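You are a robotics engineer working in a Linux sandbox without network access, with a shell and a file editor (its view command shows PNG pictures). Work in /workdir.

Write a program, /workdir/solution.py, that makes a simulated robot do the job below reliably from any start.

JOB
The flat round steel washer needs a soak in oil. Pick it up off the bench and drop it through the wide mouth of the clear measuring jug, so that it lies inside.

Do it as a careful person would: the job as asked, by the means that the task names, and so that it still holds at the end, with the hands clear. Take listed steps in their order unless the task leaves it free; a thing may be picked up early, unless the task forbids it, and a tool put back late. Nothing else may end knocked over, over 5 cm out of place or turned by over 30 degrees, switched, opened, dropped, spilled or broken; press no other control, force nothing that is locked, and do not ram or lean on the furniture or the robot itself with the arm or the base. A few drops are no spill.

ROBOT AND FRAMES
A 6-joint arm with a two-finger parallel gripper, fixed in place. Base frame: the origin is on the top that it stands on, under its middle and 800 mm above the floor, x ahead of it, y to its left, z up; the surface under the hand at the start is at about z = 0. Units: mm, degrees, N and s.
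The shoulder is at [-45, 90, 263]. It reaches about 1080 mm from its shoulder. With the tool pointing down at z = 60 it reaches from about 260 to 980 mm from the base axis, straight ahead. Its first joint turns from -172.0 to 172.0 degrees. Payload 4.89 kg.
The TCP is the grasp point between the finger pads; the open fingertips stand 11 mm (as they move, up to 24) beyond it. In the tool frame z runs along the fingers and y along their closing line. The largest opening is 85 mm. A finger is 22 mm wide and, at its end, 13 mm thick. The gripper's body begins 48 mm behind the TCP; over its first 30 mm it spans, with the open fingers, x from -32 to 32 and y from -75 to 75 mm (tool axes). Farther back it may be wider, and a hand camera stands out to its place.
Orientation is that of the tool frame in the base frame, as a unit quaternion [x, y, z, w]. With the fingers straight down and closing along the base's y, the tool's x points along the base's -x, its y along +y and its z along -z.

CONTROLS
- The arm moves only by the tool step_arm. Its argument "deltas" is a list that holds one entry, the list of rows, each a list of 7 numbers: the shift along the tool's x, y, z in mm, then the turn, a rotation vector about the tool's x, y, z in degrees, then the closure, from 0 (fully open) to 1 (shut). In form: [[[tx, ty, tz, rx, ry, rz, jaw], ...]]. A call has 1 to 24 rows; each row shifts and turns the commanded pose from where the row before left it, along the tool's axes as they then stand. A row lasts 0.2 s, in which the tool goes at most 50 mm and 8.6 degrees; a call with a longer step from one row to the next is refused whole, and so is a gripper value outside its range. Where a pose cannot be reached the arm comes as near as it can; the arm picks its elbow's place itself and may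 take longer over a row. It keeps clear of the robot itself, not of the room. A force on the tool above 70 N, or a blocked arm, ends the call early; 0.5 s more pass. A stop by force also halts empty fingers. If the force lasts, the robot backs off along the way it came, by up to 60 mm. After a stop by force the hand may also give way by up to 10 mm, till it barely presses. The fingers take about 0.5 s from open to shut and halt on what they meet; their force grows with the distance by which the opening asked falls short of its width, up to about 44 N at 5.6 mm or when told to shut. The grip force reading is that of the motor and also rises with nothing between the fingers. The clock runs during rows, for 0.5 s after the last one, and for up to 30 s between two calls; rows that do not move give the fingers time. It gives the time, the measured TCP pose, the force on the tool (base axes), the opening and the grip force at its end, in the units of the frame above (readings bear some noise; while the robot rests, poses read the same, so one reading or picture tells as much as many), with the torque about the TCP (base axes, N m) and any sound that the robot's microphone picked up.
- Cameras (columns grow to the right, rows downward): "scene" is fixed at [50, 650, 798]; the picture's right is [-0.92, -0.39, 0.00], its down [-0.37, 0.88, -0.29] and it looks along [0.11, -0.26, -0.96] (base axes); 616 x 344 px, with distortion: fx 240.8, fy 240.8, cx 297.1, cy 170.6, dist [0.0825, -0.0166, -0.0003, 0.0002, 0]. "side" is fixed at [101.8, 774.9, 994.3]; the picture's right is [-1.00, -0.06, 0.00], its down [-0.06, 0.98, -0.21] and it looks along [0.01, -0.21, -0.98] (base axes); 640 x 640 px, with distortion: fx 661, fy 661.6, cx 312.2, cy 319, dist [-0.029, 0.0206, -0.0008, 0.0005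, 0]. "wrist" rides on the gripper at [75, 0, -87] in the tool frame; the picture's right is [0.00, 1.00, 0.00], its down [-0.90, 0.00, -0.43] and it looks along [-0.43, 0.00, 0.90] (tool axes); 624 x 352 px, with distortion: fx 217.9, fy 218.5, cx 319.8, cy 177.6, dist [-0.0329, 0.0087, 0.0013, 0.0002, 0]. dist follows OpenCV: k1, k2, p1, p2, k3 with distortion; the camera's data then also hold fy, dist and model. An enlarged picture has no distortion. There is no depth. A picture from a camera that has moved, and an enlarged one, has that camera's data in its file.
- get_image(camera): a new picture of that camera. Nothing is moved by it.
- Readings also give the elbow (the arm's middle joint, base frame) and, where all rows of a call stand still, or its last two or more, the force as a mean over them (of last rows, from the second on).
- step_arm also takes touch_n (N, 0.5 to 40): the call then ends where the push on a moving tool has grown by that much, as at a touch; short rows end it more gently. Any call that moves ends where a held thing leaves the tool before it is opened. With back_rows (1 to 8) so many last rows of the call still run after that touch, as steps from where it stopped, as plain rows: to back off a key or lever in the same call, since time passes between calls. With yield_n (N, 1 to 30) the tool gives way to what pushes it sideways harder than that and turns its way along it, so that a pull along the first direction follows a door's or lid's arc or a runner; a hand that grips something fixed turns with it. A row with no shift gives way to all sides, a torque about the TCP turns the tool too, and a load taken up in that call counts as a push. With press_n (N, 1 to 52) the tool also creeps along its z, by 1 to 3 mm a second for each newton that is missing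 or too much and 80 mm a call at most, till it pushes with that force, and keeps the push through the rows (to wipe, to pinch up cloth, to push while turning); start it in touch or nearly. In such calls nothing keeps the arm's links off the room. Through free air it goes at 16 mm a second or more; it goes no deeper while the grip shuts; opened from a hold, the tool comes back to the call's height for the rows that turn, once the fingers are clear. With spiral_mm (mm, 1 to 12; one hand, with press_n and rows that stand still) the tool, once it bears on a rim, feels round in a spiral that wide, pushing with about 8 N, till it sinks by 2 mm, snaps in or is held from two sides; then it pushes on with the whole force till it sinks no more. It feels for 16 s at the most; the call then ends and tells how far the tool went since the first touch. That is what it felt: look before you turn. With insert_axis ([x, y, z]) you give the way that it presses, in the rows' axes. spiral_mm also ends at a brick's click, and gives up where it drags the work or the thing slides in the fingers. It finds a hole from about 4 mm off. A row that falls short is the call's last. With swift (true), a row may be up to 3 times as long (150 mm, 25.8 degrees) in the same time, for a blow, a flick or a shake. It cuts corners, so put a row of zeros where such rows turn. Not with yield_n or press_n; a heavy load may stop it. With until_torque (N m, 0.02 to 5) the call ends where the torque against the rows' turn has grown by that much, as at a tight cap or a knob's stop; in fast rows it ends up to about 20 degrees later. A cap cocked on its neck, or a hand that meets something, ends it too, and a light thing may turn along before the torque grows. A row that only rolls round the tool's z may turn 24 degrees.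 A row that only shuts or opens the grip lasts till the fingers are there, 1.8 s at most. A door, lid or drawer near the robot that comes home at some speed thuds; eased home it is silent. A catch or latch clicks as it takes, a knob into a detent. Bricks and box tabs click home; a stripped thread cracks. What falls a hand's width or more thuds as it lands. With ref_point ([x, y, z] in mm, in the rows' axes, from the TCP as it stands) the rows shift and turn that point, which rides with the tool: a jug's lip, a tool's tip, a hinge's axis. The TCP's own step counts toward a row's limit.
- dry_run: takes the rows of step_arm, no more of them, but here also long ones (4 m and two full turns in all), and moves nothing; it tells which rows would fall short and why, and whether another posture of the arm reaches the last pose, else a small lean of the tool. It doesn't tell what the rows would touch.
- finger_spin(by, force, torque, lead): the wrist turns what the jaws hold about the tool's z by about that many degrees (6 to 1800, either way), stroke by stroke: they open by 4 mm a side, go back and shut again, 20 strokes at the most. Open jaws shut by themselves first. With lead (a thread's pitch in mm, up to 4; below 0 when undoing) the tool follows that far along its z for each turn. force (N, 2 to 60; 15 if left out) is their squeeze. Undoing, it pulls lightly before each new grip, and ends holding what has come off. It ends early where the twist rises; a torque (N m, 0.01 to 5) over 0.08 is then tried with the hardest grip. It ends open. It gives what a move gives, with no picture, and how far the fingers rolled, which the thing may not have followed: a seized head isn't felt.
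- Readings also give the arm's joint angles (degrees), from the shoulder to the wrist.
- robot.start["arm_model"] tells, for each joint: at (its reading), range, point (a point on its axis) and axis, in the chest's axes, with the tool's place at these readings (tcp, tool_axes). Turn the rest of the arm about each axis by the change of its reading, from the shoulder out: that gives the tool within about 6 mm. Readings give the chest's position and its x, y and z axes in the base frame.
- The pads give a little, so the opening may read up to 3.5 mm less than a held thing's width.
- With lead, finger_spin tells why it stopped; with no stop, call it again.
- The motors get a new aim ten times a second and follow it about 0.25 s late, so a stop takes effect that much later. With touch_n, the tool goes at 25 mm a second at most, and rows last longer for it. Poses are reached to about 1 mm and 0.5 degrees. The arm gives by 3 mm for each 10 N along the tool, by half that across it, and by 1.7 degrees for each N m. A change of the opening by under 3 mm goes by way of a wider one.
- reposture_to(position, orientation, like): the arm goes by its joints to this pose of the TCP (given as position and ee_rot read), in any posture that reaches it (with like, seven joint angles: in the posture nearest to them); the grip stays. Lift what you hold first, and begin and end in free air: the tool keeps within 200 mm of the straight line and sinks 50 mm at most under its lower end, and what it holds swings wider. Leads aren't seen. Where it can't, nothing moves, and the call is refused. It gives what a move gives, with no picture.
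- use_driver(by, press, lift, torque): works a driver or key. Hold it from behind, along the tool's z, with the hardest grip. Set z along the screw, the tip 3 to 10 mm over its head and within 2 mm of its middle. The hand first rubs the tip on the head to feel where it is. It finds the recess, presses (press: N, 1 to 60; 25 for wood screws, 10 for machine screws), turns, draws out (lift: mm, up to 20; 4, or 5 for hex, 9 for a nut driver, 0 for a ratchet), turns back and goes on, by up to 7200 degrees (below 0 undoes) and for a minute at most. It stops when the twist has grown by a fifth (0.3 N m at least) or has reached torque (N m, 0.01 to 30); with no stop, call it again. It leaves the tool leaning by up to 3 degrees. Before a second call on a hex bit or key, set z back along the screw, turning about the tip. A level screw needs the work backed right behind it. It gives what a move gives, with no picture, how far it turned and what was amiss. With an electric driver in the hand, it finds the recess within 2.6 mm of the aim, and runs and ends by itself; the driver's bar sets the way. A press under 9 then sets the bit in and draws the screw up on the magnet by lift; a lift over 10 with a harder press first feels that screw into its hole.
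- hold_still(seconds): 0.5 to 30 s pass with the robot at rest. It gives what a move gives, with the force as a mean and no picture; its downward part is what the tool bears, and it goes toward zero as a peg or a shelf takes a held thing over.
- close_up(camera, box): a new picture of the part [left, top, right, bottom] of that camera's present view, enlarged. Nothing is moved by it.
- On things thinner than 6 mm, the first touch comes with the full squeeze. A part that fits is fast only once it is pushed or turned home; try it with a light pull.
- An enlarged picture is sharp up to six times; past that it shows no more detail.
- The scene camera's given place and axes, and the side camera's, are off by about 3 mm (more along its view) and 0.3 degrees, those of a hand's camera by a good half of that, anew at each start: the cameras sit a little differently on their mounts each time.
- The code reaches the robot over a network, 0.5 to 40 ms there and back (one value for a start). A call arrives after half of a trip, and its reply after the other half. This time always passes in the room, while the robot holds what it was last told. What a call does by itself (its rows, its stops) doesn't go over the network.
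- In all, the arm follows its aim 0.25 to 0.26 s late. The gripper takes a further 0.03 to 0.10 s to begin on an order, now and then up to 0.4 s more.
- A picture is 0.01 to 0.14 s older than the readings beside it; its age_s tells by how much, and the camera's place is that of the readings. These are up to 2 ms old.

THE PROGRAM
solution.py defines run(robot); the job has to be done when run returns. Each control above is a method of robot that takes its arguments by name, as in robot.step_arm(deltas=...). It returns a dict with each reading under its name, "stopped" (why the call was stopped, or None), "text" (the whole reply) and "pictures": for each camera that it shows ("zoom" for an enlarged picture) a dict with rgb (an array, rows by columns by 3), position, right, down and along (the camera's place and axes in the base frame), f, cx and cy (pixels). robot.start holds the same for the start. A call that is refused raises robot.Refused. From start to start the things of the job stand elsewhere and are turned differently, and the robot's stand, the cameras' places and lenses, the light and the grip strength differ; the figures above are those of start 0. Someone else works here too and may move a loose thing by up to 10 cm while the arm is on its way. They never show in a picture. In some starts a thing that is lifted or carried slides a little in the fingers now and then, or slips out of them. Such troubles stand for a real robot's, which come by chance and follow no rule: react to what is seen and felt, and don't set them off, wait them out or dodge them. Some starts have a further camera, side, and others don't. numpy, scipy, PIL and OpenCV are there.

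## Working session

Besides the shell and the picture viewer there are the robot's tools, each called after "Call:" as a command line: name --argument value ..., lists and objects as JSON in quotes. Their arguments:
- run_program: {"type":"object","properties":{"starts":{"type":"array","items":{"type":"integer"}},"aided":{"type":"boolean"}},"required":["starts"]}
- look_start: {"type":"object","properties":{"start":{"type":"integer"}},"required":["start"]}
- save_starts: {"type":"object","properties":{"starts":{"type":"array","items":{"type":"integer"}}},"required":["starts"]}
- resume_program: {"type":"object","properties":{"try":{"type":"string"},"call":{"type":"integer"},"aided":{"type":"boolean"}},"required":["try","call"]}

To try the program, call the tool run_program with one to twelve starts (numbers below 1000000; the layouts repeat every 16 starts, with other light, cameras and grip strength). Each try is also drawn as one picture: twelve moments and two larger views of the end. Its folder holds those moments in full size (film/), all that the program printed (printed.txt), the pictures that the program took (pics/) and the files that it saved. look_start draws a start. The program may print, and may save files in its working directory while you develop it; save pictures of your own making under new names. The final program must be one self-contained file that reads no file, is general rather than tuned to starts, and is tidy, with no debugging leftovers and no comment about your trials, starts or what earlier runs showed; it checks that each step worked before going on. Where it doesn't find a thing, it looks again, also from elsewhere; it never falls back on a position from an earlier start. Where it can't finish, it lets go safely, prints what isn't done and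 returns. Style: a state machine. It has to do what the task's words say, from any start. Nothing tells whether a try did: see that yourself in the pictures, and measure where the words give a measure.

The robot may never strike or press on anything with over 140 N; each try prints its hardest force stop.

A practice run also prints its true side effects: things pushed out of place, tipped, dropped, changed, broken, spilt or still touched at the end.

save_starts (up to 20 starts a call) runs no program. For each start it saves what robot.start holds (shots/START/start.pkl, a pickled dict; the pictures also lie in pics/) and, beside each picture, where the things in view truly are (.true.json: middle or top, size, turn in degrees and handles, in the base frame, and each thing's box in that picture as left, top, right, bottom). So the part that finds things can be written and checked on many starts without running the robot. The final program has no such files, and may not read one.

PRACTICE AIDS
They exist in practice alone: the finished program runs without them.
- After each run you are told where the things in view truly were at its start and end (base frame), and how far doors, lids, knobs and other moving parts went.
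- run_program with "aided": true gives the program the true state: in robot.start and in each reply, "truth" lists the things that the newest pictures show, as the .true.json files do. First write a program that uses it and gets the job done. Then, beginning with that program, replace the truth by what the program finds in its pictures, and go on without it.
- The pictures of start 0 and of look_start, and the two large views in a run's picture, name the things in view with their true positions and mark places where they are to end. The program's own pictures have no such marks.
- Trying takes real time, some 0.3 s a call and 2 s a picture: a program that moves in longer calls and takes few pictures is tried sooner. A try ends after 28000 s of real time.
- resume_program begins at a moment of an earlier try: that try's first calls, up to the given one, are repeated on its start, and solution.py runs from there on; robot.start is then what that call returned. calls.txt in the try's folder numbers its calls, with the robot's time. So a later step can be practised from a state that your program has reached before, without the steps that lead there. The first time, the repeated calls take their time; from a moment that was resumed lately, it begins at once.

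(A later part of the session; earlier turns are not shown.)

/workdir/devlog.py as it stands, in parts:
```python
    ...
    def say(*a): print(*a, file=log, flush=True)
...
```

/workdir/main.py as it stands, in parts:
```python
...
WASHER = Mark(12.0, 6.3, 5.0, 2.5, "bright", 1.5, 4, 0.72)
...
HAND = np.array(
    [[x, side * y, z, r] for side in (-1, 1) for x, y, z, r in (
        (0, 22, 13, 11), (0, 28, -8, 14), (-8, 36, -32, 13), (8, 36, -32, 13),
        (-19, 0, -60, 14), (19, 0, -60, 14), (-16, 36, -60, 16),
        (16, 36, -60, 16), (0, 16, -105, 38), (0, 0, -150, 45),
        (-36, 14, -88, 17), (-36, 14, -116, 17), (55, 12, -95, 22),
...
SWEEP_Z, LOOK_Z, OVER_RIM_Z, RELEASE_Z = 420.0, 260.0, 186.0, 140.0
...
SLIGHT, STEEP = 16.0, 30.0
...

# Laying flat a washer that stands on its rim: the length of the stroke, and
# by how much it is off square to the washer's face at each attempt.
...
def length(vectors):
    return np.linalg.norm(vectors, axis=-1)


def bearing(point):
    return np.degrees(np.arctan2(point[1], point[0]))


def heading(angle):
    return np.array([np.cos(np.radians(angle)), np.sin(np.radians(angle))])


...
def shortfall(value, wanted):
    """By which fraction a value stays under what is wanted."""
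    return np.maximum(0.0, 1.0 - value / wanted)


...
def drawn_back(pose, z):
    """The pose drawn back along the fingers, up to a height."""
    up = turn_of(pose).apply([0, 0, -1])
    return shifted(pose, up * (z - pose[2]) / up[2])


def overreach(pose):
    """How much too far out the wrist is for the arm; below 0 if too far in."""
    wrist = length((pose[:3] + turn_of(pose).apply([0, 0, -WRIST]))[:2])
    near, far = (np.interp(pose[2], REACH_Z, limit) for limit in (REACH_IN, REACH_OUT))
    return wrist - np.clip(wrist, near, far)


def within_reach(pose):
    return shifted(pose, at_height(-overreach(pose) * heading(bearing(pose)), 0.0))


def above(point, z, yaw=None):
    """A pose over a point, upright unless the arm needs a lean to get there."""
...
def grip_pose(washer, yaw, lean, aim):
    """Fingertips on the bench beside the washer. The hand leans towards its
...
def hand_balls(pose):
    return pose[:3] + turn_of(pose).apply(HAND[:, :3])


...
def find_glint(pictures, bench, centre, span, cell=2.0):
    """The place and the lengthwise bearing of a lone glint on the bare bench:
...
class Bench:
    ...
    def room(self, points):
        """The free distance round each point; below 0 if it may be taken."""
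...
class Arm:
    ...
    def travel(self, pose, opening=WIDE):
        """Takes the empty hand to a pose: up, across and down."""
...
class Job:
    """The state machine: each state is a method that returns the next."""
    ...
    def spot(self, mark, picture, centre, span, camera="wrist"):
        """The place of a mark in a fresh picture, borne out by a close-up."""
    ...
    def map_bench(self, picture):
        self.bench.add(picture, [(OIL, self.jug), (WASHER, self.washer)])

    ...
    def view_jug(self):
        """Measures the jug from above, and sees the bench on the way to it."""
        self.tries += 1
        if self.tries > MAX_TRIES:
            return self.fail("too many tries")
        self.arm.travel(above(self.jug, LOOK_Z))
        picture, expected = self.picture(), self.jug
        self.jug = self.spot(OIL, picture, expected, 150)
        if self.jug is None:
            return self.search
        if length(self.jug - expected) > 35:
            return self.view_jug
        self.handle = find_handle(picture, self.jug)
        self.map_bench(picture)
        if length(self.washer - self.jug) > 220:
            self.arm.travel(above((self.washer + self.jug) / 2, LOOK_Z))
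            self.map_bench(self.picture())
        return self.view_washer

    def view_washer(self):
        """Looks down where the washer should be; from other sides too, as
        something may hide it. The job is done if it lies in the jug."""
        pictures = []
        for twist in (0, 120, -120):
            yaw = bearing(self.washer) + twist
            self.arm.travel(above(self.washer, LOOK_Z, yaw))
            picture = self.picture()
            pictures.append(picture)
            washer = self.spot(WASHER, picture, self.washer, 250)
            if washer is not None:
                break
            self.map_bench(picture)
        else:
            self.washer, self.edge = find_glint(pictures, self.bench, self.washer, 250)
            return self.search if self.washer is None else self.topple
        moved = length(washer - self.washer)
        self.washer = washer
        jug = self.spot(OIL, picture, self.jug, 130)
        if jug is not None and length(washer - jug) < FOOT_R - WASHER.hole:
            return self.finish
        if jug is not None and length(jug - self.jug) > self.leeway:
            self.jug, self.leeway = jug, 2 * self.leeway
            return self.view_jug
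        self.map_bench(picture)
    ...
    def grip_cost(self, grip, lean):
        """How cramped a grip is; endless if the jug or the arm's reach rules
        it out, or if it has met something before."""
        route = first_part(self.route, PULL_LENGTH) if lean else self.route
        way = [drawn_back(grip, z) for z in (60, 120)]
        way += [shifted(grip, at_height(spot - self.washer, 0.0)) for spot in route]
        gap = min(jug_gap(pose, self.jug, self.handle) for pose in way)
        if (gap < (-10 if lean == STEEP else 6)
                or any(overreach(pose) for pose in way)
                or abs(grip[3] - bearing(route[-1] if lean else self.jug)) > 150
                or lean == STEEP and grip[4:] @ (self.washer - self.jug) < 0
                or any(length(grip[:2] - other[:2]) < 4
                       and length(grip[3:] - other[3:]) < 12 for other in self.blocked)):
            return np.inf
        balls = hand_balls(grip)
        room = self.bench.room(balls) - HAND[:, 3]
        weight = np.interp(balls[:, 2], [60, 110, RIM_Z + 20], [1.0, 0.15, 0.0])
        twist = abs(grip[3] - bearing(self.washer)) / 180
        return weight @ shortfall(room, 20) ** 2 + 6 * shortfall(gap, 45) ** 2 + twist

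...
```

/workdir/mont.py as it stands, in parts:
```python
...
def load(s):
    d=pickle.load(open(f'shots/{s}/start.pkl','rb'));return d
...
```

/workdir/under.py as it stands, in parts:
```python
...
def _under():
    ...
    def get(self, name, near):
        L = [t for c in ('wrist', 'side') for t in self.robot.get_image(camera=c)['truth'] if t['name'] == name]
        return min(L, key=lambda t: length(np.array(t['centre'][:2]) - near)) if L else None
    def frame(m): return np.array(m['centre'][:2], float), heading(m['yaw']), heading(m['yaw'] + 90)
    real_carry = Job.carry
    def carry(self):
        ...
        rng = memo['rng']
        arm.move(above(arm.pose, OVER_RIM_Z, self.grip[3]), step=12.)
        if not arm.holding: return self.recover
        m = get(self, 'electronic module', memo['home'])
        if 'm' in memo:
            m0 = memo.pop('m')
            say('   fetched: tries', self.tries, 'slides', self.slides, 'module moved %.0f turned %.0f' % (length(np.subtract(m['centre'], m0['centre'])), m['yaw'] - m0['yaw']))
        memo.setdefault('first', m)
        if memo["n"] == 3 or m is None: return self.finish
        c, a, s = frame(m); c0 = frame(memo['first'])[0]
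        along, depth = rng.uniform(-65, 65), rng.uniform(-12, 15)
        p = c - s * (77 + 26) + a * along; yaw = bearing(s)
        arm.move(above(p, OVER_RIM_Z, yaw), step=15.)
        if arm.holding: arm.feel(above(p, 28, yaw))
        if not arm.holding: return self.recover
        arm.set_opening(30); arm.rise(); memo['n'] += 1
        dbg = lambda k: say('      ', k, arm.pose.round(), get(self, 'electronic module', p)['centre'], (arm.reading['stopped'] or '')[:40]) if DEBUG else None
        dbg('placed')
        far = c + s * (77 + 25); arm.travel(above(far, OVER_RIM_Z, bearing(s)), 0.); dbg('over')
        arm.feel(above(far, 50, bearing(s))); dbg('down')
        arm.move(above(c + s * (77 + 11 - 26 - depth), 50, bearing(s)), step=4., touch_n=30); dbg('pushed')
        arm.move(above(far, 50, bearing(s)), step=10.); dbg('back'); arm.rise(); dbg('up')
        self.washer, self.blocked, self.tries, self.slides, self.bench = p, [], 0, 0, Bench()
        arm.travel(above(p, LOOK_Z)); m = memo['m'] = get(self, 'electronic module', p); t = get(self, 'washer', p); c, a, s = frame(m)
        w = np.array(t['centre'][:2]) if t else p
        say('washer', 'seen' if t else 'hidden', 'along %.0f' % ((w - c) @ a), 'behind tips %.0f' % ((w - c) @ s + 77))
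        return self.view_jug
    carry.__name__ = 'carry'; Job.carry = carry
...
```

Call:
run_program --starts '[4,5,7,10,12,17]' --aided true

```text
start 4: the program ran to its end; ended at 516 s after 352 calls; force stops 0; side effects: module was pushed out of place; picture: runs/067_start4/film.png
truly, at the start (base frame, mm): washer middle [358.0, 488.0, 1.0], turned -147.0 degrees; measuring jug middle [712.0, 504.0, 73.0], turned 114.0 degrees; lid thumb screw middle [422.0, 205.0, 69.0], turned -139.0 degrees; lid thumb screw middle [544.0, 311.0, 69.0], turned -139.0 degrees; bolt middle [414.0, 429.0, 9.0], turned -135.0 degrees; module lid middle [520.0, 216.0, 70.0], turned -139.0 degrees; lid thumb screw middle [495.0, 120.0, 69.0], turned -139.0 degrees; electronic module middle [512.0, 225.0, 30.0], turned -139.0 degrees
truly, at the end (base frame, mm): washer middle [466.0, 430.0, 1.0], turned -62.0 degrees; measuring jug middle [712.0, 504.0, 73.0], turned 114.0 degrees; lid thumb screw middle [539.0, 369.0, 69.0], turned -150.0 degrees; lid thumb screw middle [399.0, 287.0, 69.0], turned -150.0 degrees; module lid middle [497.0, 280.0, 70.0], turned -150.0 degrees; bolt middle [414.0, 429.0, 9.0], turned -135.0 degrees; lid thumb screw middle [595.0, 272.0, 69.0], turned -150.0 degrees; electronic module middle [491.0, 290.0, 30.0], turned -150.0 degrees; lid thumb screw middle [455.0, 191.0, 69.0], turned -150.0 degrees; left bench drawer middle [368.0, 339.0, -125.0], slid to 0.0 (shut 0.0, open 360.0)
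truly, parts that move: left bench drawer slides from 0 (shut) to 360 (open) mm: 0 at the start, 0 to 0 on the way, 0 at the end; contact pins slides from 0 (shut) to 2 (open) mm: -0 at the start, -0 to -0 on the way, -0 at the end
Done: the washer lies in the jug.

start 5: the program ran to its end; ended at 1067 s after 719 calls; force stops 0; side effects: none; picture: runs/067_start5/film.png
truly, at the start (base frame, mm): washer middle [370.0, 524.0, 1.0], turned 47.0 degrees; measuring jug middle [744.0, 539.0, 73.0], turned 89.0 degrees; lid thumb screw middle [422.0, 205.0, 69.0], turned -139.0 degrees; module lid middle [520.0, 216.0, 70.0], turned -139.0 degrees; lid thumb screw middle [495.0, 120.0, 69.0], turned -139.0 degrees; lid thumb screw middle [544.0, 311.0, 69.0], turned -139.0 degrees; lid thumb screw middle [618.0, 227.0, 69.0], turned -139.0 degrees; electronic module middle [512.0, 225.0, 30.0], turned -139.0 degrees
truly, at the end (base frame, mm): washer middle [445.0, 314.0, 1.0], turned -5.0 degrees; measuring jug middle [744.0, 539.0, 73.0], turned 89.0 degrees; lid thumb screw middle [399.0, 259.0, 69.0], turned -148.0 degrees; module lid middle [497.0, 255.0, 70.0], turned -148.0 degrees; lid thumb screw middle [536.0, 346.0, 69.0], turned -148.0 degrees; lid thumb screw middle [458.0, 165.0, 69.0], turned -148.0 degrees; lid thumb screw middle [596.0, 251.0, 69.0], turned -148.0 degrees; electronic module middle [491.0, 265.0, 30.0], turned -148.0 degrees; bolt middle [380.0, 327.0, 9.0], turned -135.0 degrees; left bench drawer middle [368.0, 339.0, -125.0], slid to 0.0 (shut 0.0, open 360.0)
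truly, parts that move: left bench drawer slides from 0 (shut) to 360 (open) mm: 0 at the start, 0 to 0 on the way, 0 at the end; contact pins slides from 0 (shut) to 2 (open) mm: -0 at the start, -0 to -0 on the way, -0 at the end; red nest clamp turns from -2 (shut) to 95 (open) degrees: 95 at the start, 95 to 95 on the way, 95 at the end
Not done: the washer is not known to be in the jug (too many tries).

start 7: the program ran to its end; ended at 631 s after 413 calls; force stops 0; side effects: module was pushed out of place; picture: runs/067_start7/film.png
truly, at the start (base frame, mm): washer middle [-15.0, 719.0, 1.0], turned 38.0 degrees; measuring jug middle [167.0, 782.0, 73.0], turned -66.0 degrees; lid thumb screw middle [203.0, 443.0, 69.0], turned -94.0 degrees; module lid middle [265.0, 520.0, 70.0], turned -94.0 degrees; lid thumb screw middle [215.0, 605.0, 69.0], turned -94.0 degrees; lid thumb screw middle [315.0, 435.0, 69.0], turned -94.0 degrees; electronic module middle [253.0, 521.0, 30.0], turned -94.0 degrees; lid thumb screw middle [327.0, 597.0, 69.0], turned -94.0 degrees; bolt middle [-90.0, 500.0, 9.0], turned -90.0 degrees; red nest clamp middle [310.0, 71.0, 222.0], turned to 95.0 degrees (shut -2.0, open 95.0)
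truly, at the end (base frame, mm): washer middle [49.0, 524.0, 1.0], turned -171.0 degrees; measuring jug middle [167.0, 782.0, 73.0], turned -66.0 degrees; lid thumb screw middle [150.0, 473.0, 69.0], turned -99.0 degrees; lid thumb screw middle [174.0, 633.0, 69.0], turned -99.0 degrees; module lid middle [217.0, 544.0, 70.0], turned -99.0 degrees; lid thumb screw middle [260.0, 456.0, 69.0], turned -99.0 degrees; electronic module middle [205.0, 546.0, 30.0], turned -99.0 degrees; bolt middle [-90.0, 500.0, 9.0], turned -90.0 degrees; lid thumb screw middle [285.0, 616.0, 69.0], turned -99.0 degrees; left bench drawer middle [70.0, 500.0, -125.0], slid to 0.0 (shut 0.0, open 360.0)
truly, parts that move: red nest clamp turns from -2 (shut) to 95 (open) degrees: 95 at the start, 95 to 95 on the way, 95 at the end; left bench drawer slides from 0 (shut) to 360 (open) mm: 0 at the start, 0 to 0 on the way, 0 at the end; contact pins slides from 0 (shut) to 2 (open) mm: -0 at the start, -0 to -0 on the way, -0 at the end; bench scale tare button slides from 0 (shut) to 2 (open) mm: -0 at the start, -0 to -0 on the way, -0 at the end
Done: the washer lies in the jug.

start 10: the program crashed; ended at 1629 s after 1451 calls; force stops 0; side effects: none; picture: runs/067_start10/film.png
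truly, at the start (base frame, mm): washer middle [-1.0, 431.0, 1.0], turned -114.0 degrees; measuring jug middle [143.0, 914.0, 73.0], turned 135.0 degrees; lid thumb screw middle [153.0, 443.0, 69.0], turned -94.0 degrees; lid thumb screw middle [265.0, 435.0, 69.0], turned -94.0 degrees; module lid middle [215.0, 520.0, 70.0], turned -94.0 degrees; lid thumb screw middle [165.0, 605.0, 69.0], turned -94.0 degrees; red nest clamp middle [260.0, 71.0, 222.0], turned to 95.0 degrees (shut -2.0, open 95.0); lid thumb screw middle [277.0, 597.0, 69.0], turned -94.0 degrees; electronic module middle [203.0, 521.0, 30.0], turned -94.0 degrees
truly, at the end (base frame, mm): washer middle [100.0, 583.0, 1.0], turned -103.0 degrees; measuring jug middle [143.0, 914.0, 73.0], turned 135.0 degrees; bolt middle [-48.0, 500.0, 9.0], turned -90.0 degrees; lid thumb screw middle [125.0, 609.0, 69.0], turned -94.0 degrees
truly, parts that move: red nest clamp turns from -2 (shut) to 95 (open) degrees: 95 at the start, 95 to 95 on the way, 95 at the end; left bench drawer slides from 0 (shut) to 360 (open) mm: 0 at the start, 0 to 0 on the way, 0 at the end; bench scale tare button slides from 0 (shut) to 2 (open) mm: -0 at the start, -0 to -0 on the way, -0 at the end
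Traceback (most recent call last):
  File "solution.py", line 756, in run
    Job(robot).run()
    ~~~~~~~~~~~~~~^^
  File "solution.py", line 469, in run
    state = state()
  File "solution.py", line 820, in g
    nxt = f(self); a = self.arm.reading
  File "solution.py", line 804, in finish
    say('   FAILED', self.problem, 'tries', self.tries, 'slides', self.slides, 'module moved %.0f' % length(np.subtract(m['centre'], m0['centre'])))
                                                                                                                        ~^^^^^^^^^^
TypeError: 'NoneType' object is not subscriptable

start 12: the program crashed; ended at 138 s after 96 calls; force stops 0; side effects: none; picture: runs/067_start12/film.png
truly, at the start (base frame, mm): washer middle [230.0, 317.0, 1.0], turned -64.0 degrees; measuring jug middle [682.0, 366.0, 73.0], turned -140.0 degrees; lid thumb screw middle [457.0, 169.0, 69.0], turned -139.0 degrees; lid thumb screw middle [531.0, 85.0, 69.0], turned -139.0 degrees; module lid middle [555.0, 180.0, 70.0], turned -139.0 degrees; red nest clamp middle [269.0, -169.0, 222.0], turned to 95.0 degrees (shut -2.0, open 95.0); lid thumb screw middle [579.0, 276.0, 69.0], turned -139.0 degrees; electronic module middle [547.0, 189.0, 30.0], turned -139.0 degrees; lid thumb screw middle [653.0, 191.0, 69.0], turned -139.0 degrees
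truly, at the end (base frame, mm): 
truly, parts that move: red nest clamp turns from -2 (shut) to 95 (open) degrees: 95 at the start, 95 to 95 on the way, 95 at the end; left bench drawer slides from 0 (shut) to 360 (open) mm: 0 at the start, 0 to 0 on the way, 0 at the end
Traceback (most recent call last):
  File "solution.py", line 756, in run
    Job(robot).run()
    ~~~~~~~~~~~~~~^^
  File "solution.py", line 469, in run
    state = state()
  File "solution.py", line 820, in g
    nxt = f(self); a = self.arm.reading
  File "solution.py", line 795, in carry
    arm.travel(above(p, LOOK_Z)); m = memo['m'] = get(self, 'electronic module', p); t = get(self, 'washer', p); c, a, s = frame(m)
                                                                                                                           ~~~~~^^^
  File "solution.py", line 766, in frame
    def frame(m): return np.array(m['centre'][:2], float), heading(m['yaw']), heading(m['yaw'] + 90)
                                  ~^^^^^^^^^^
TypeError: 'NoneType' object is not subscriptable

start 17: the program crashed; ended at 692 s after 524 calls; force stops 0; side effects: module was pushed out of place; picture: runs/067_start17/film.png
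truly, at the start (base frame, mm): washer middle [-20.0, 744.0, 1.0], turned 11.0 degrees; measuring jug middle [118.0, 785.0, 73.0], turned -114.0 degrees; lid thumb screw middle [165.0, 555.0, 69.0], turned -94.0 degrees; module lid middle [215.0, 470.0, 70.0], turned -94.0 degrees; lid thumb screw middle [277.0, 547.0, 69.0], turned -94.0 degrees; lid thumb screw middle [153.0, 393.0, 69.0], turned -94.0 degrees; lid thumb screw middle [265.0, 385.0, 69.0], turned -94.0 degrees; electronic module middle [203.0, 471.0, 30.0], turned -94.0 degrees; bolt middle [-10.0, 571.0, 9.0], turned -90.0 degrees
truly, at the end (base frame, mm): washer middle [68.0, 526.0, 1.0], turned 163.0 degrees; measuring jug middle [118.0, 785.0, 73.0], turned -114.0 degrees; bench scale middle [510.0, 200.0, 9.0], turned -90.0 degrees
truly, parts that move: left bench drawer slides from 0 (shut) to 360 (open) mm: 0 at the start, 0 to 0 on the way, 0 at the end; contact pins slides from 0 (shut) to 2 (open) mm: -0 at the start, -0 to -0 on the way, -0 at the end; bench scale tare button slides from 0 (shut) to 2 (open) mm: -0 at the start, -0 to -0 on the way, -0 at the end
Traceback (most recent call last):
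  File "solution.py", line 756, in run
    Job(robot).run()
    ~~~~~~~~~~~~~~^^
  File "solution.py", line 469, in run
    state = state()
  File "solution.py", line 820, in g
    nxt = f(self); a = self.arm.reading
  File "solution.py", line 804, in finish
    say('   FAILED', self.problem, 'tries', self.tries, 'slides', self.slides, 'module moved %.0f' % length(np.subtract(m['centre'], m0['centre'])))
                                                                                                                        ~^^^^^^^^^^
TypeError: 'NoneType' object is not subscriptable
```

```bash
cd /workdir && for d in runs/067_*; do echo $d; cat $d/events.txt; echo $(grep -o -E "^[a-z_]+->" $d/log.txt | tr -d '>\n' | sed 's/view_washer/V/g; s/view_jug/J/g;s/plan-reach/R/g'); done
```

```text
runs/067_start10
washer seen along -54 behind tips 10
search-J-V-R-grasp-carry-recover-V-R-grasp-carry-recover-V-R-grasp-carry-J-V-R-V-search-J-V-search-J-V-search-J-V-search-J-V-search-J-V-search-J-V-search-J-V-search-J-V-search-J-V-search-J-V-search-J-V-search-J-V-search-J-V-search-J-V-search-J-V-search-J-V-search-J-V-search-J-V-search-J-V-search-J-V-search-J-V-search-J-V-search-J-V-search-J-
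runs/067_start12
search-J-V-R-grasp-carry-recover-V-R-grasp-carry-recover-V-R-grasp-
runs/067_start17
washer seen along -16 behind tips -2
   fetched: tries 6 slides 1 module moved 13 turned 0
washer seen along 5 behind tips 1
   fetched: tries 7 slides 1 module moved 14 turned 2
washer seen along -46 behind tips 12
search-J-V-R-grasp-carry-recover-V-R-grasp-carry-J-V-R-V-R-V-R-V-R-slide_in-grasp-pull-V-R-grasp-carry-J-V-R-V-R-V-R-V-R-slide_in-grasp-pull-V-R-grasp-carry-recover-V-R-grasp-carry-recover-V-R-grasp-carry-J-V-search-J-V-search-J-V-search-
runs/067_start4
washer seen along -59 behind tips 2
   fetched: tries 6 slides 1 module moved 23 turned -9
washer seen along 51 behind tips -3
   fetched: tries 6 slides 0 module moved 2 turned -1
washer seen along -2 behind tips 6
   fetched: tries 6 slides 1 module moved 23 turned -1
search-J-V-R-grasp-carry-J-V-R-V-R-V-R-V-R-slide_in-grasp-pull-V-R-grasp-carry-J-V-R-V-R-grasp-carry-recover-V-R-grasp-carry-recover-V-R-grasp-carry-recover-V-R-grasp-carry-J-V-R-V-R-V-R-V-R-slide_in-grasp-pull-V-R-grasp-carry-finish-
runs/067_start5
washer seen along -26 behind tips 10
   fetched: tries 8 slides 2 module moved 28 turned -9
washer seen along 12 behind tips 13
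   FAILED too many tries tries 26 slides 1 module moved 2
search-J-V-R-grasp-carry-J-V-R-V-R-V-R-V-R-slide_in-grasp-recover-V-R-slide_in-grasp-pull-V-R-V-R-grasp-carry-recover-V-R-grasp-carry-J-V-R-V-R-V-R-V-R-slide_in-V-R-V-R-V-search-J-V-R-V-search-J-V-search-J-V-search-J-V-search-J-V-search-J-V-search-J-V-search-J-V-search-J-V-search-J-V-search-J-V-search-J-V-search-J-V-search-J-V-search-J-V-search-J-V-search-J-V-search-J-finish-
runs/067_start7
washer seen along -48 behind tips 8
   fetched: tries 7 slides 1 module moved 33 turned -6
washer seen along 44 behind tips 13
   fetched: tries 7 slides 1 module moved 26 turned -2
washer seen along 60 behind tips 12
   fetched: tries 6 slides 1 module moved 21 turned 3
search-J-V-R-V-R-grasp-pull-V-R-grasp-carry-J-V-R-V-R-V-R-V-R-slide_in-grasp-pull-V-R-grasp-pull-V-R-grasp-carry-J-V-R-V-R-V-R-V-R-slide_in-grasp-recover-V-R-grasp-pull-V-R-grasp-carry-J-V-R-V-R-V-R-V-R-slide_in-grasp-pull-V-R-grasp-carry-finish-
```

```bash
cd /workdir; grep -n "slide_in->view" runs/067_start5/log.txt; n=$(grep -n "slide_in->view" runs/067_start5/log.txt | cut -d: -f1); sed -n "$((n-9)),$((n+42))p" runs/067_start5/log.txt | grep -v yellow| cut -c1-130; echo; n=$(grep -n "view_washer->search" runs/067_start10/log.txt | head -1| cut -d: -f1); sed -n "$((n-16)),$((n+8))p" runs/067_start10/log.txt | grep -v yellow| cut -c1-130
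```

```text
187:slide_in->view_washer t476 pose[385.2, 302.4, 72.3, 15.6, -28.7, -8.0] w35.9 f0.1 washer[444.5, 318.6] jug[743.3, 526.8] 
    bright 250 [(0.56, [442.5, 318.6])]
    bright 12.0 [(0.73, [444.5, 318.6])]
view_washer->plan t463 pose[444.7, 317.4, 260.1, -84.6, -0.2, -0.1] w85.0 f0.0 washer[444.5, 318.6] jug[743.3, 526.8] 
plan->reach t463 pose[444.7, 317.4, 260.1, -84.6, -0.2, -0.1] w85.0 f0.0 washer[444.5, 318.6] jug[743.3, 526.8] 
   grip [441.7, 317.7, 26.3, 15.6, -28.9, -8.1] end [594.5, 528.6] n 17
   stop [399.8, 306.7, 101.1] [0.4, 1.4, 0.8] stopped in row 22: the force on  
reach->slide_in t473 pose[399.8, 306.7, 101.1, 15.6, -28.7, -8.1] w35.8 f0.1 washer[444.5, 318.6] jug[743.3, 526.8] 
   stop [385.2, 302.4, 72.3] [0.3, 0.1, 0.2] stopped in row 15: the force on  
slide_in->view_washer t476 pose[385.2, 302.4, 72.3, 15.6, -28.7, -8.0] w35.9 f0.1 washer[444.5, 318.6] jug[743.3, 526.8] 
    bright 250 []
    bright 250 []
    bright 250 [(0.53, [443.0, 318.6])]
    bright 12.0 [(0.75, [444.0, 318.6])]
view_washer->plan t492 pose[444.0, 319.6, 262.6, -85.1, -0.3, -0.2] w84.9 f0.0 washer[444.0, 318.6] jug[743.3, 526.8] 
plan->reach t492 pose[444.0, 319.6, 262.6, -85.1, -0.3, -0.2] w84.9 f0.0 washer[444.0, 318.6] jug[743.3, 526.8] 
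   grip [443.6, 318.3, 24.0, 35.7, -0.0, -0.0] end [594.0, 528.6] n 18
   stop [443.1, 317.8, 103.4] [-0.7, -0.7, 1.3] stopped in row 19: the force on  
reach->view_washer t503 pose[443.1, 317.8, 103.4, 35.7, 0.1, -0.1] w35.9 f0.1 washer[444.0, 318.6] jug[743.3, 526.8] 
    bright 250 []
    bright 250 []
    bright 250 [(0.55, [442.5, 318.6])]
    bright 12.0 [(0.72, [444.0, 318.6])]
view_washer->plan t517 pose[444.6, 317.3, 260.2, -84.7, -0.0, 0.2] w85.2 f0.1 washer[444.0, 318.6] jug[743.3, 526.8] 
plan->reach t517 pose[444.6, 317.3, 260.2, -84.7, -0.0, 0.2] w85.2 f0.1 washer[444.0, 318.6] jug[743.3, 526.8] 
   grip [449.0, 320.9, 24.0, 25.7, -0.0, -0.0] end [594.0, 528.6] n 19
   stop [449.2, 319.9, 103.3] [-0.4, -0.3, 1.2] stopped in row 19: the force on  
reach->view_washer t527 pose[449.2, 319.9, 103.3, 25.7, 0.0, 0.0] w36.8 f0.1 washer[444.0, 318.6] jug[743.3, 526.8] 
    bright 250 []
    bright 250 []
    bright 250 [(0.54, [442.5, 318.6])]
    bright 12.0 [(0.72, [444.0, 318.6])]
view_washer->search t542 pose[442.5, 317.8, 259.2, -84.8, 0.1, -0.2] w85.1 f0.1 washerNone jug[743.3, 526.8] 
    bright 850 [(0.55, [939.2, 255.0]), (0.54, [442.7, 319.5]), (0.5, [-58.3, -133.5])]
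    bright 12.0 [(0.58, [939.7, 255.0])]
    bright 12.0 [(0.73, [444.2, 318.5])]
search->view_jug t542 pose[442.5, 317.8, 259.2, -84.8, 0.1, -0.2] w85.1 f0.1 washer[444.2, 318.5] jug[743.3, 526.8] 
view_jug->view_washer t551 pose[596.5, 421.6, 258.1, 35.4, -0.2, -0.4] w85.1 f0.0 washer[444.2, 318.5] jug[744.3, 526.5] 
    bright 250 []
    bright 250 []
    bright 250 [(0.57, [442.7, 318.5])]
    bright 12.0 [(0.74, [444.2, 318.5])]
view_washer->plan t564 pose[444.9, 319.3, 261.8, -84.8, -0.1, -0.1] w85.1 f0.0 washer[444.2, 318.5] jug[744.3, 526.5] 
plan->reach t564 pose[444.9, 319.3, 261.8, -84.8, -0.1, -0.1] w85.1 f0.0 washer[444.2, 318.5] jug[744.3, 526.5] 
   grip [447.0, 320.5, 26.1, 35.6, -13.0, -9.3] end [604.2, 498.5] n 16
   stop [427.6, 307.4, 105.1] [-0.2, 0.8, 1.7] stopped in row 19: the force on  
reach->view_washer t575 pose[427.6, 307.4, 105.1, 35.6, -13.0, -9.0] w36.5 f0.5 washer[444.2, 318.5] jug[744.3, 526.5] 

    bright 250 [(0.48, [-57.8, 510.9])]
    bright 12.0 [(0.6, [-58.3, 509.9])]
    bright 250 [(0.55, [98.2, 582.9])]
    bright 12.0 [(0.72, [98.7, 582.9])]
view_washer->plan t152 pose[103.7, 584.8, 261.4, -40.3, -0.1, 0.3] w85.3 f0.1 washer[98.7, 582.9] jug[153.8, 902.8] 
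plan->reach t152 pose[103.7, 584.8, 261.4, -40.3, -0.1, 0.3] w85.3 f0.1 washer[98.7, 582.9] jug[153.8, 902.8] 
   grip [97.4, 583.7, 24.0, 150.4, 0.0, -0.0] end [78.7, 782.9] n 15
   stop [97.3, 583.1, 103.0] [0.8, -1.6, 1.3] stopped in row 19: the force on  
reach->view_washer t164 pose[97.3, 583.1, 103.0, 150.5, -0.1, 0.0] w36.2 f0.0 washer[98.7, 582.9] jug[153.8, 902.8] 
    bright 250 [(0.48, [98.7, 578.4])]
    bright 12.0 [(0.56, [99.7, 579.4])]
    bright 250 [(0.48, [-57.3, 510.9])]
    bright 12.0 [(0.61, [-58.3, 510.4])]
    bright 250 [(0.55, [97.2, 581.4])]
    bright 12.0 [(0.67, [98.7, 582.9])]
view_washer->search t181 pose[99.2, 583.3, 260.0, -39.4, 0.2, -0.4] w84.7 f0.0 washerNone jug[153.8, 902.8] 
    bright 850 [(0.57, [98.1, 581.6]), (0.54, [483.6, 832.1]), (0.47, [503.1, 788.6])]
    bright 12.0 [(0.67, [98.6, 583.1])]
    bright 12.0 [(0.59, [484.1, 832.1])]
    bright 12.0 [(0.49, [502.1, 790.1])]
    bright 850 [(0.6, [99.6, 580.1]), (0.56, [297.6, -259.9]), (0.52, [74.1, -186.4])]
    bright 12.0 [(0.55, [99.6, 581.1])]
    bright 12.0 []
    bright 12.0 [(0.51, [74.6, -189.9])]
```

```bash
cd /workdir && cat > t23.py <<'E'
import pickle,sys,numpy as np,cv2
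import main as M
views,route,grip,washer,jug=pickle.load(open(sys.argv[1],'rb'))
class R: start={'pictures':{},'position':[1,0,0]}
j=M.Job(R()); j.bench.views=views; j.route=route; j.washer=washer; j.jug=jug; j.handle=M.heading(89.)
print(grip.round(1),washer,jug,len(views), route[:6])
for y in M.bearing(washer)+np.arange(-150,151,20):
    g=M.grip_pose(washer,y,30.,1.5); b=M.hand_balls(g); room=j.bench.room(b)-M.HAND[:,3]
    w=np.interp(b[:,2],[60,110,M.RIM_Z+20],[1.0,.15,0])
    print('%.0f cost %.1f  raw %.1f'%(y,j.grip_cost(g,30.), w@M.shortfall(room,20)**2), [round(M.overreach(M.drawn_back(g,z))) for z in (26,60,120)], room[[0,14,1,15,2,16,6,20,13,27]].round())
ims=[]
for p,px in views[-4:]:
    im=p['rgb'].copy(); im[px>0]=(im[px>0]*.6+np.array([0,100,0])).astype(np.uint8); ims.append(im)
cv2.imwrite('v/b.png',np.vstack([np.hstack(ims[:2]),np.hstack(ims[2:])])[...,::-1])
E
python3 t23.py runs/067_start5/plan5.pkl
```

```text
[441.7 317.7  26.3  15.6 -28.9  -8.1] [444.53809729 318.55023882] [743.33317586 526.81856411] 14 [[444.53809729 318.55023882]
 [434.53809729 338.55023882]
 [434.53809729 358.55023882]
 [434.53809729 378.55023882]
 [434.53809729 388.55023882]
 [434.53809729 398.55023882]]
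-114 cost inf  raw 20.8 [0, 0, 0] [-13.   3.  -8.  -4.  -1.  -4.   4. -16.  50.  42.]
-94 cost inf  raw 26.7 [0, 0, 0] [-16.  -1.  -9. -12.  -8. -16.  -3. -21.  32.  50.]
-74 cost inf  raw 29.5 [0, 0, 0] [-20.  -7. -14. -22.  -7. -18. -12.  -8.  47.  29.]
-54 cost 30.7  raw 30.2 [0, 0, 0] [-13. -15. -23. -21. -17.  -7. -11.   1.  43.  53.]
-34 cost 33.1  raw 32.7 [0, 0, 0] [ -4. -22. -19. -11. -21.   0. -17.   9.  31.  37.]
-14 cost 31.5  raw 31.2 [0, 0, 0] [  1. -19.  -9.  -9. -11.   7. -14.   5.  32.  33.]
6 cost 27.2  raw 27.0 [0, 0, 0] [  4. -15.  -2.  -1.  -1.   1. -12.   4.  28.  29.]
26 cost 26.7  raw 26.6 [0, 0, 0] [ 4. -6.  3. -9.  6.  1. -3.  0. 16. 29.]
46 cost 30.1  raw 30.0 [0, 0, 0] [  2.  -3.   4.  -8.   9.  -4.   2. -10.  -0.  12.]
66 cost 36.0  raw 35.8 [0, 0, 0] [ -3.  -7.   2.  -9.   7.  -9.   3. -12. -15.  -2.]
86 cost 38.3  raw 38.0 [0, 0, 0] [ -9.  -9.  -4. -15.   1. -11.  -1. -19.  -2. -20.]
106 cost 35.2  raw 34.8 [0, 0, 0] [-18. -15. -12. -23.  -8. -19. -10. -12.  14.   9.]
126 cost inf  raw 38.3 [0, 0, 0] [-20. -20. -22. -19. -21. -16. -22. -18.  13.  11.]
146 cost inf  raw 33.0 [0, 0, 0] [-18. -15. -21.  -9. -12.  -5. -14.  -6.  18.  18.]
166 cost inf  raw 28.9 [0, 0, 0] [-11.  -7. -11.  -2.  -3.   3.  -3.   0.  -9.   9.]
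186 cost inf  raw 31.8 [0, 0, 0] [ -3.  -1.  -9.   3.   3.   9.   5.   3. -17. -20.]
```

View /workdir/v/b.png

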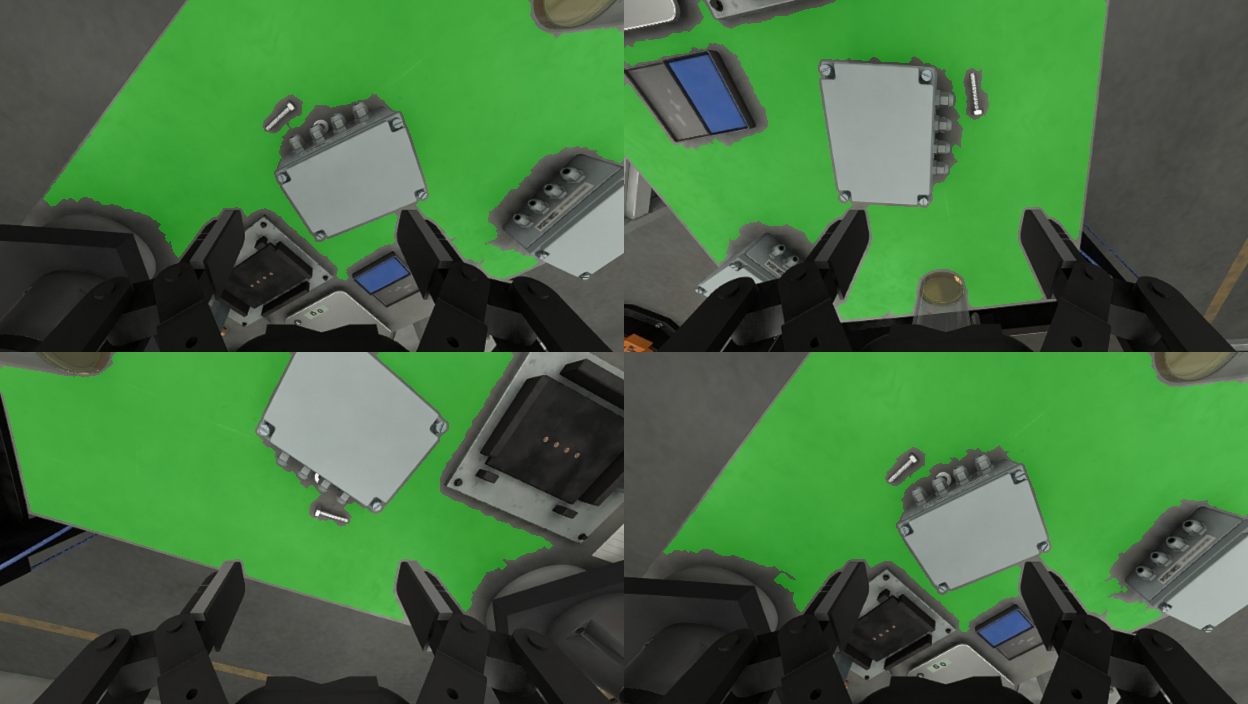

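```bash
cd /workdir && python3 - <<'E'
s=open('main.py').read()
old=s[s.index('        """Looks down where the washer should be;'):s.index("        moved = length(washer - self.washer)")]
new='''        """Looks down where the washer should be; from other sides and at a
        slant too, as something may hide it. The job is done if it lies in
        the jug."""
        pictures = []
        for twist, lean in UPRIGHT_LOOKS + SLANTED_LOOKS:
            yaw = bearing(self.washer) + twist
            if lean:
                grip = grip_pose(self.washer, yaw, lean, 0.0)
                self.arm.travel(within_reach(drawn_back(grip, LOOK_Z)))
            else:
                self.arm.travel(above(self.washer, LOOK_Z, yaw))
            picture = self.picture()
            washer = self.spot(WASHER, picture, self.washer, 250)
            if washer is not None:
                break
            self.map_bench(picture)
            pictures.append(picture)
            if len(pictures) == len(UPRIGHT_LOOKS):
                glint, self.edge = find_glint(pictures, self.bench, self.washer, 250)
                if glint is not None:
                    self.washer = glint
                    return self.topple
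        else:
            self.washer = None
            return self.search
'''
s=s.replace(old,new)
s=s.replace('''# Laying flat a washer''','''# Ways to look for the washer: the hand's twist from straight out, and its lean.
UPRIGHT_LOOKS = ((0, 0.0), (120, 0.0), (-120, 0.0))
SLANTED_LOOKS = ((-75, STEEP), (0, STEEP), (75, STEEP), (150, STEEP))

# Laying flat a washer''')
old=s[s.index('''        if (gap < (-10 if lean'''):s.index('''                or any(length(grip[:2] - other[:2])''')]
new='''        wrist_sinks = grip[4:] @ heading(bearing(grip)) < -SLIGHT - 1
        if (gap < (-10 if lean == STEEP else 6)
                or any(overreach(pose) for pose in way)
                or abs(grip[3] - bearing(route[-1] if lean else self.jug)) > 150
                or wrist_sinks and grip[4:] @ (self.jug - self.washer) > 0
'''
s=s.replace(old,new)
open('main.py','w').write(s)
u=open('under.py').read()
u=u.replace("        return min(L, key=lambda t: length(np.array(t['centre'][:2]) - near)) if L else None\n","""        L = [t for t in L if length(np.array(t['centre'][:2]) - near) < 400]
        if L: memo[name] = min(L, key=lambda t: length(np.array(t['centre'][:2]) - near)); return memo[name]
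        say('      (no truth for', name, ')'); return memo.get(name) if name != 'washer' else None
""").replace("('wrist', 'side')","('wrist', 'side', 'scene')").replace("rng.uniform(-12, 15)","rng.uniform(6, 16)").replace('memo["n"] == 3','memo["n"] == 2')
open('under.py','w').write(u)
E
cat main.py under.py devlog.py > solution.py; grep -n "wrist_sinks" main.py
```

```text
636:        wrist_sinks = grip[4:] @ heading(bearing(grip)) < -SLIGHT - 1
640:                or wrist_sinks and grip[4:] @ (self.jug - self.washer) > 0
```

Call:
run_program --starts '[4,5,7,10,12,17,9]' --aided true

```text
start 4: the program ran to its end; ended at 641 s after 393 calls; force stops 0; side effects: none; picture: runs/068_start4/film.png
truly, at the start (base frame, mm): washer middle [358.0, 488.0, 1.0], turned -147.0 degrees; measuring jug middle [712.0, 504.0, 73.0], turned 114.0 degrees; lid thumb screw middle [422.0, 205.0, 69.0], turned -139.0 degrees; lid thumb screw middle [544.0, 311.0, 69.0], turned -139.0 degrees; bolt middle [414.0, 429.0, 9.0], turned -135.0 degrees; module lid middle [520.0, 216.0, 70.0], turned -139.0 degrees; lid thumb screw middle [495.0, 120.0, 69.0], turned -139.0 degrees; electronic module middle [512.0, 225.0, 30.0], turned -139.0 degrees
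truly, at the end (base frame, mm): washer middle [492.0, 347.0, 1.0], turned -151.0 degrees; measuring jug middle [712.0, 504.0, 73.0], turned 114.0 degrees; lid thumb screw middle [529.0, 335.0, 69.0], turned -141.0 degrees; module lid middle [501.0, 241.0, 70.0], turned -141.0 degrees; lid thumb screw middle [402.0, 234.0, 69.0], turned -141.0 degrees; lid thumb screw middle [599.0, 248.0, 69.0], turned -141.0 degrees; electronic module middle [493.0, 250.0, 30.0], turned -141.0 degrees; lid thumb screw middle [472.0, 146.0, 69.0], turned -141.0 degrees; bolt middle [414.0, 429.0, 9.0], turned -135.0 degrees; left bench drawer middle [368.0, 339.0, -125.0], slid to 0.0 (shut 0.0, open 360.0)
truly, parts that move: left bench drawer slides from 0 (shut) to 360 (open) mm: 0 at the start, 0 to 0 on the way, 0 at the end; contact pins slides from 0 (shut) to 2 (open) mm: -0 at the start, -0 to -0 on the way, -0 at the end
Not done: the washer is not known to be in the jug (too many tries).

start 5: the program ran to its end; ended at 655 s after 464 calls; force stops 0; side effects: module was pushed out of place; picture: runs/068_start5/film.png
truly, at the start (base frame, mm): washer middle [370.0, 524.0, 1.0], turned 47.0 degrees; measuring jug middle [744.0, 539.0, 73.0], turned 89.0 degrees; lid thumb screw middle [422.0, 205.0, 69.0], turned -139.0 degrees; module lid middle [520.0, 216.0, 70.0], turned -139.0 degrees; lid thumb screw middle [495.0, 120.0, 69.0], turned -139.0 degrees; lid thumb screw middle [544.0, 311.0, 69.0], turned -139.0 degrees; lid thumb screw middle [618.0, 227.0, 69.0], turned -139.0 degrees; electronic module middle [512.0, 225.0, 30.0], turned -139.0 degrees
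truly, at the end (base frame, mm): washer middle [432.0, 307.0, 1.0], turned 158.0 degrees; measuring jug middle [744.0, 539.0, 73.0], turned 89.0 degrees; red nest clamp middle [234.0, -134.0, 222.0], turned to 95.0 degrees (shut -2.0, open 95.0); bench scale middle [537.0, -184.0, 9.0], turned -135.0 degrees; bench scale tare button middle [432.0, -165.0, 19.0], slid to -0.0 (shut 0.0, open 2.0)
truly, parts that move: left bench drawer slides from 0 (shut) to 360 (open) mm: 0 at the start, 0 to 0 on the way, 0 at the end; contact pins slides from 0 (shut) to 2 (open) mm: -0 at the start, -0 to -0 on the way, -0 at the end; red nest clamp turns from -2 (shut) to 95 (open) degrees: 95 at the start, 95 to 95 on the way, 95 at the end; bench scale tare button slides from 0 (shut) to 2 (open) mm: -0 at the start, -0 to -0 on the way, -0 at the end; tester power switch turns from 0 (shut) to 90 (open) degrees: 0 at the start, 0 to 0 on the way, 0 at the end
Not done: the washer is not known to be in the jug (washer not found).

start 7: the program ran to its end; ended at 422 s after 263 calls; force stops 0; side effects: module was pushed out of place; picture: runs/068_start7/film.png
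truly, at the start (base frame, mm): washer middle [-15.0, 719.0, 1.0], turned 38.0 degrees; measuring jug middle [167.0, 782.0, 73.0], turned -66.0 degrees; lid thumb screw middle [203.0, 443.0, 69.0], turned -94.0 degrees; module lid middle [265.0, 520.0, 70.0], turned -94.0 degrees; lid thumb screw middle [215.0, 605.0, 69.0], turned -94.0 degrees; lid thumb screw middle [315.0, 435.0, 69.0], turned -94.0 degrees; electronic module middle [253.0, 521.0, 30.0], turned -94.0 degrees; lid thumb screw middle [327.0, 597.0, 69.0], turned -94.0 degrees; bolt middle [-90.0, 500.0, 9.0], turned -90.0 degrees; red nest clamp middle [310.0, 71.0, 222.0], turned to 95.0 degrees (shut -2.0, open 95.0)
truly, at the end (base frame, mm): washer middle [56.0, 502.0, 1.0], turned -151.0 degrees; measuring jug middle [167.0, 782.0, 73.0], turned -66.0 degrees; lid thumb screw middle [101.0, 476.0, 69.0], turned -104.0 degrees; module lid middle [174.0, 541.0, 70.0], turned -104.0 degrees; lid thumb screw middle [139.0, 633.0, 69.0], turned -104.0 degrees; lid thumb screw middle [210.0, 450.0, 69.0], turned -104.0 degrees; electronic module middle [162.0, 544.0, 30.0], turned -104.0 degrees; lid thumb screw middle [248.0, 607.0, 69.0], turned -104.0 degrees; bolt middle [-90.0, 500.0, 9.0], turned -90.0 degrees; left bench drawer middle [70.0, 500.0, -125.0], slid to 0.0 (shut 0.0, open 360.0)
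truly, parts that move: red nest clamp turns from -2 (shut) to 95 (open) degrees: 95 at the start, 95 to 95 on the way, 95 at the end; left bench drawer slides from 0 (shut) to 360 (open) mm: 0 at the start, 0 to 0 on the way, 0 at the end; contact pins slides from 0 (shut) to 2 (open) mm: -0 at the start, -0 to -0 on the way, -0 at the end
Done: the washer lies in the jug.

start 10: the program ran to its end; ended at 828 s after 539 calls; force stops 0; side effects: module was pushed out of place; picture: runs/068_start10/film.png
truly, at the start (base frame, mm): washer middle [-1.0, 431.0, 1.0], turned -114.0 degrees; measuring jug middle [143.0, 914.0, 73.0], turned 135.0 degrees; lid thumb screw middle [153.0, 443.0, 69.0], turned -94.0 degrees; lid thumb screw middle [265.0, 435.0, 69.0], turned -94.0 degrees; module lid middle [215.0, 520.0, 70.0], turned -94.0 degrees; lid thumb screw middle [165.0, 605.0, 69.0], turned -94.0 degrees; red nest clamp middle [260.0, 71.0, 222.0], turned to 95.0 degrees (shut -2.0, open 95.0); lid thumb screw middle [277.0, 597.0, 69.0], turned -94.0 degrees; electronic module middle [203.0, 521.0, 30.0], turned -94.0 degrees
truly, at the end (base frame, mm): washer middle [36.0, 572.0, 1.0], turned 148.0 degrees; measuring jug middle [143.0, 914.0, 73.0], turned 135.0 degrees; lid thumb screw middle [133.0, 603.0, 69.0], turned -123.0 degrees; lid thumb screw middle [227.0, 541.0, 69.0], turned -123.0 degrees; module lid middle [225.0, 639.0, 70.0], turned -123.0 degrees; bolt middle [-48.0, 500.0, 9.0], turned -90.0 degrees; lid thumb screw middle [223.0, 738.0, 69.0], turned -123.0 degrees; electronic module middle [215.0, 646.0, 30.0], turned -123.0 degrees; lid thumb screw middle [316.0, 676.0, 69.0], turned -123.0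 degrees; left bench drawer middle [20.0, 500.0, -125.0], slid to 0.0 (shut 0.0, open 360.0)
truly, parts that move: red nest clamp turns from -2 (shut) to 95 (open) degrees: 95 at the start, 95 to 95 on the way, 95 at the end; left bench drawer slides from 0 (shut) to 360 (open) mm: 0 at the start, 0 to 0 on the way, 0 at the end; bench scale tare button slides from 0 (shut) to 2 (open) mm: -0 at the start, -0 to -0 on the way, -0 at the end; contact pins slides from 0 (shut) to 2 (open) mm: -0 at the start, -0 to -0 on the way, -0 at the end
Done: the washer lies in the jug.

start 12: the program ran to its end; ended at 232 s after 218 calls; force stops 0; side effects: none; picture: runs/068_start12/film.png
truly, at the start (base frame, mm): washer middle [230.0, 317.0, 1.0], turned -64.0 degrees; measuring jug middle [682.0, 366.0, 73.0], turned -140.0 degrees; lid thumb screw middle [457.0, 169.0, 69.0], turned -139.0 degrees; lid thumb screw middle [531.0, 85.0, 69.0], turned -139.0 degrees; module lid middle [555.0, 180.0, 70.0], turned -139.0 degrees; red nest clamp middle [269.0, -169.0, 222.0], turned to 95.0 degrees (shut -2.0, open 95.0); lid thumb screw middle [579.0, 276.0, 69.0], turned -139.0 degrees; electronic module middle [547.0, 189.0, 30.0], turned -139.0 degrees; lid thumb screw middle [653.0, 191.0, 69.0], turned -139.0 degrees
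truly, at the end (base frame, mm): washer middle [490.0, 279.0, 1.0], turned -64.0 degrees; measuring jug middle [682.0, 366.0, 73.0], turned -140.0 degrees; red nest clamp middle [269.0, -169.0, 222.0], turned to 95.0 degrees (shut -2.0, open 95.0); tester power switch middle [274.0, -373.0, 53.0], turned to 0.0 degrees (shut 0.0, open 90.0); tester mode dial middle [204.0, -444.0, 53.0], turned to 0.0 degrees (shut 0.0, open 120.0); bench scale tare button middle [467.0, -200.0, 19.0], slid to -0.0 (shut 0.0, open 2.0)
truly, parts that move: red nest clamp turns from -2 (shut) to 95 (open) degrees: 95 at the start, 95 to 95 on the way, 95 at the end; left bench drawer slides from 0 (shut) to 360 (open) mm: 0 at the start, 0 to 0 on the way, 0 at the end; bench scale tare button slides from 0 (shut) to 2 (open) mm: -0 at the start, -0 to -0 on the way, -0 at the end; contact pins slides from 0 (shut) to 2 (open) mm: -0 at the start, -0 to -0 on the way, -0 at the end; tester power switch turns from 0 (shut) to 90 (open) degrees: 0 at the start, 0 to 0 on the way, 0 at the end; tester mode dial turns from 0 (shut) to 120 (open) degrees: 0 at the start, 0 to 0 on the way, 0 at the end
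Not done: the washer is not known to be in the jug (washer not found).

start 17: the program ran to its end; ended at 224 s after 191 calls; force stops 0; side effects: none; picture: runs/068_start17/film.png
truly, at the start (base frame, mm): washer middle [-20.0, 744.0, 1.0], turned 11.0 degrees; measuring jug middle [118.0, 785.0, 73.0], turned -114.0 degrees; lid thumb screw middle [165.0, 555.0, 69.0], turned -94.0 degrees; module lid middle [215.0, 470.0, 70.0], turned -94.0 degrees; lid thumb screw middle [277.0, 547.0, 69.0], turned -94.0 degrees; lid thumb screw middle [153.0, 393.0, 69.0], turned -94.0 degrees; lid thumb screw middle [265.0, 385.0, 69.0], turned -94.0 degrees; electronic module middle [203.0, 471.0, 30.0], turned -94.0 degrees; bolt middle [-10.0, 571.0, 9.0], turned -90.0 degrees
truly, at the end (base frame, mm): washer middle [97.0, 495.0, 1.0], turned -82.0 degrees; measuring jug middle [118.0, 785.0, 73.0], turned -114.0 degrees; bench scale middle [510.0, 200.0, 9.0], turned -90.0 degrees; bench scale tare button middle [422.0, 139.0, 19.0], slid to -0.0 (shut 0.0, open 2.0)
truly, parts that move: left bench drawer slides from 0 (shut) to 360 (open) mm: 0 at the start, 0 to 0 on the way, 0 at the end; contact pins slides from 0 (shut) to 2 (open) mm: -0 at the start, -0 to -0 on the way, -0 at the end; bench scale tare button slides from 0 (shut) to 2 (open) mm: -0 at the start, -0 to -0 on the way, -0 at the end
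Not done: the washer is not known to be in the jug (washer not found).

start 9: the program ran to its end; ended at 290 s after 255 calls; force stops 0; side effects: none; picture: runs/068_start9/film.png
truly, at the start (base frame, mm): washer middle [81.0, 663.0, 1.0], turned -71.0 degrees; measuring jug middle [265.0, 669.0, 73.0], turned 178.0 degrees; lid thumb screw middle [215.0, 555.0, 69.0], turned -94.0 degrees; module lid middle [265.0, 470.0, 70.0], turned -94.0 degrees; lid thumb screw middle [204.0, 393.0, 69.0], turned -94.0 degrees; lid thumb screw middle [327.0, 547.0, 69.0], turned -94.0 degrees; lid thumb screw middle [315.0, 385.0, 69.0], turned -94.0 degrees; electronic module middle [253.0, 471.0, 30.0], turned -94.0 degrees
truly, at the end (base frame, mm): washer middle [147.0, 519.0, 1.0], turned -139.0 degrees; measuring jug middle [265.0, 669.0, 73.0], turned 178.0 degrees; red nest clamp middle [310.0, 21.0, 222.0], turned to 95.0 degrees (shut -2.0, open 95.0); bench scale tare button middle [472.0, 138.0, 19.0], slid to -0.0 (shut 0.0, open 2.0); bench scale middle [560.0, 200.0, 9.0], turned -90.0 degrees; tester power switch middle [458.0, -120.0, 53.0], turned to 0.0 degrees (shut 0.0, open 90.0)
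truly, parts that move: left bench drawer slides from 0 (shut) to 360 (open) mm: 0 at the start, 0 to 0 on the way, 0 at the end; contact pins slides from 0 (shut) to 2 (open) mm: -0 at the start, -0 to -0 on the way, -0 at the end; bench scale tare button slides from 0 (shut) to 2 (open) mm: -0 at the start, -0 to -0 on the way, -0 at the end; red nest clamp turns from -2 (shut) to 95 (open) degrees: 95 at the start, 95 to 95 on the way, 95 at the end; tester power switch turns from 0 (shut) to 90 (open) degrees: 0 at the start, 0 to 0 on the way, 0 at the end
Not done: the washer is not known to be in the jug (washer not found).
```

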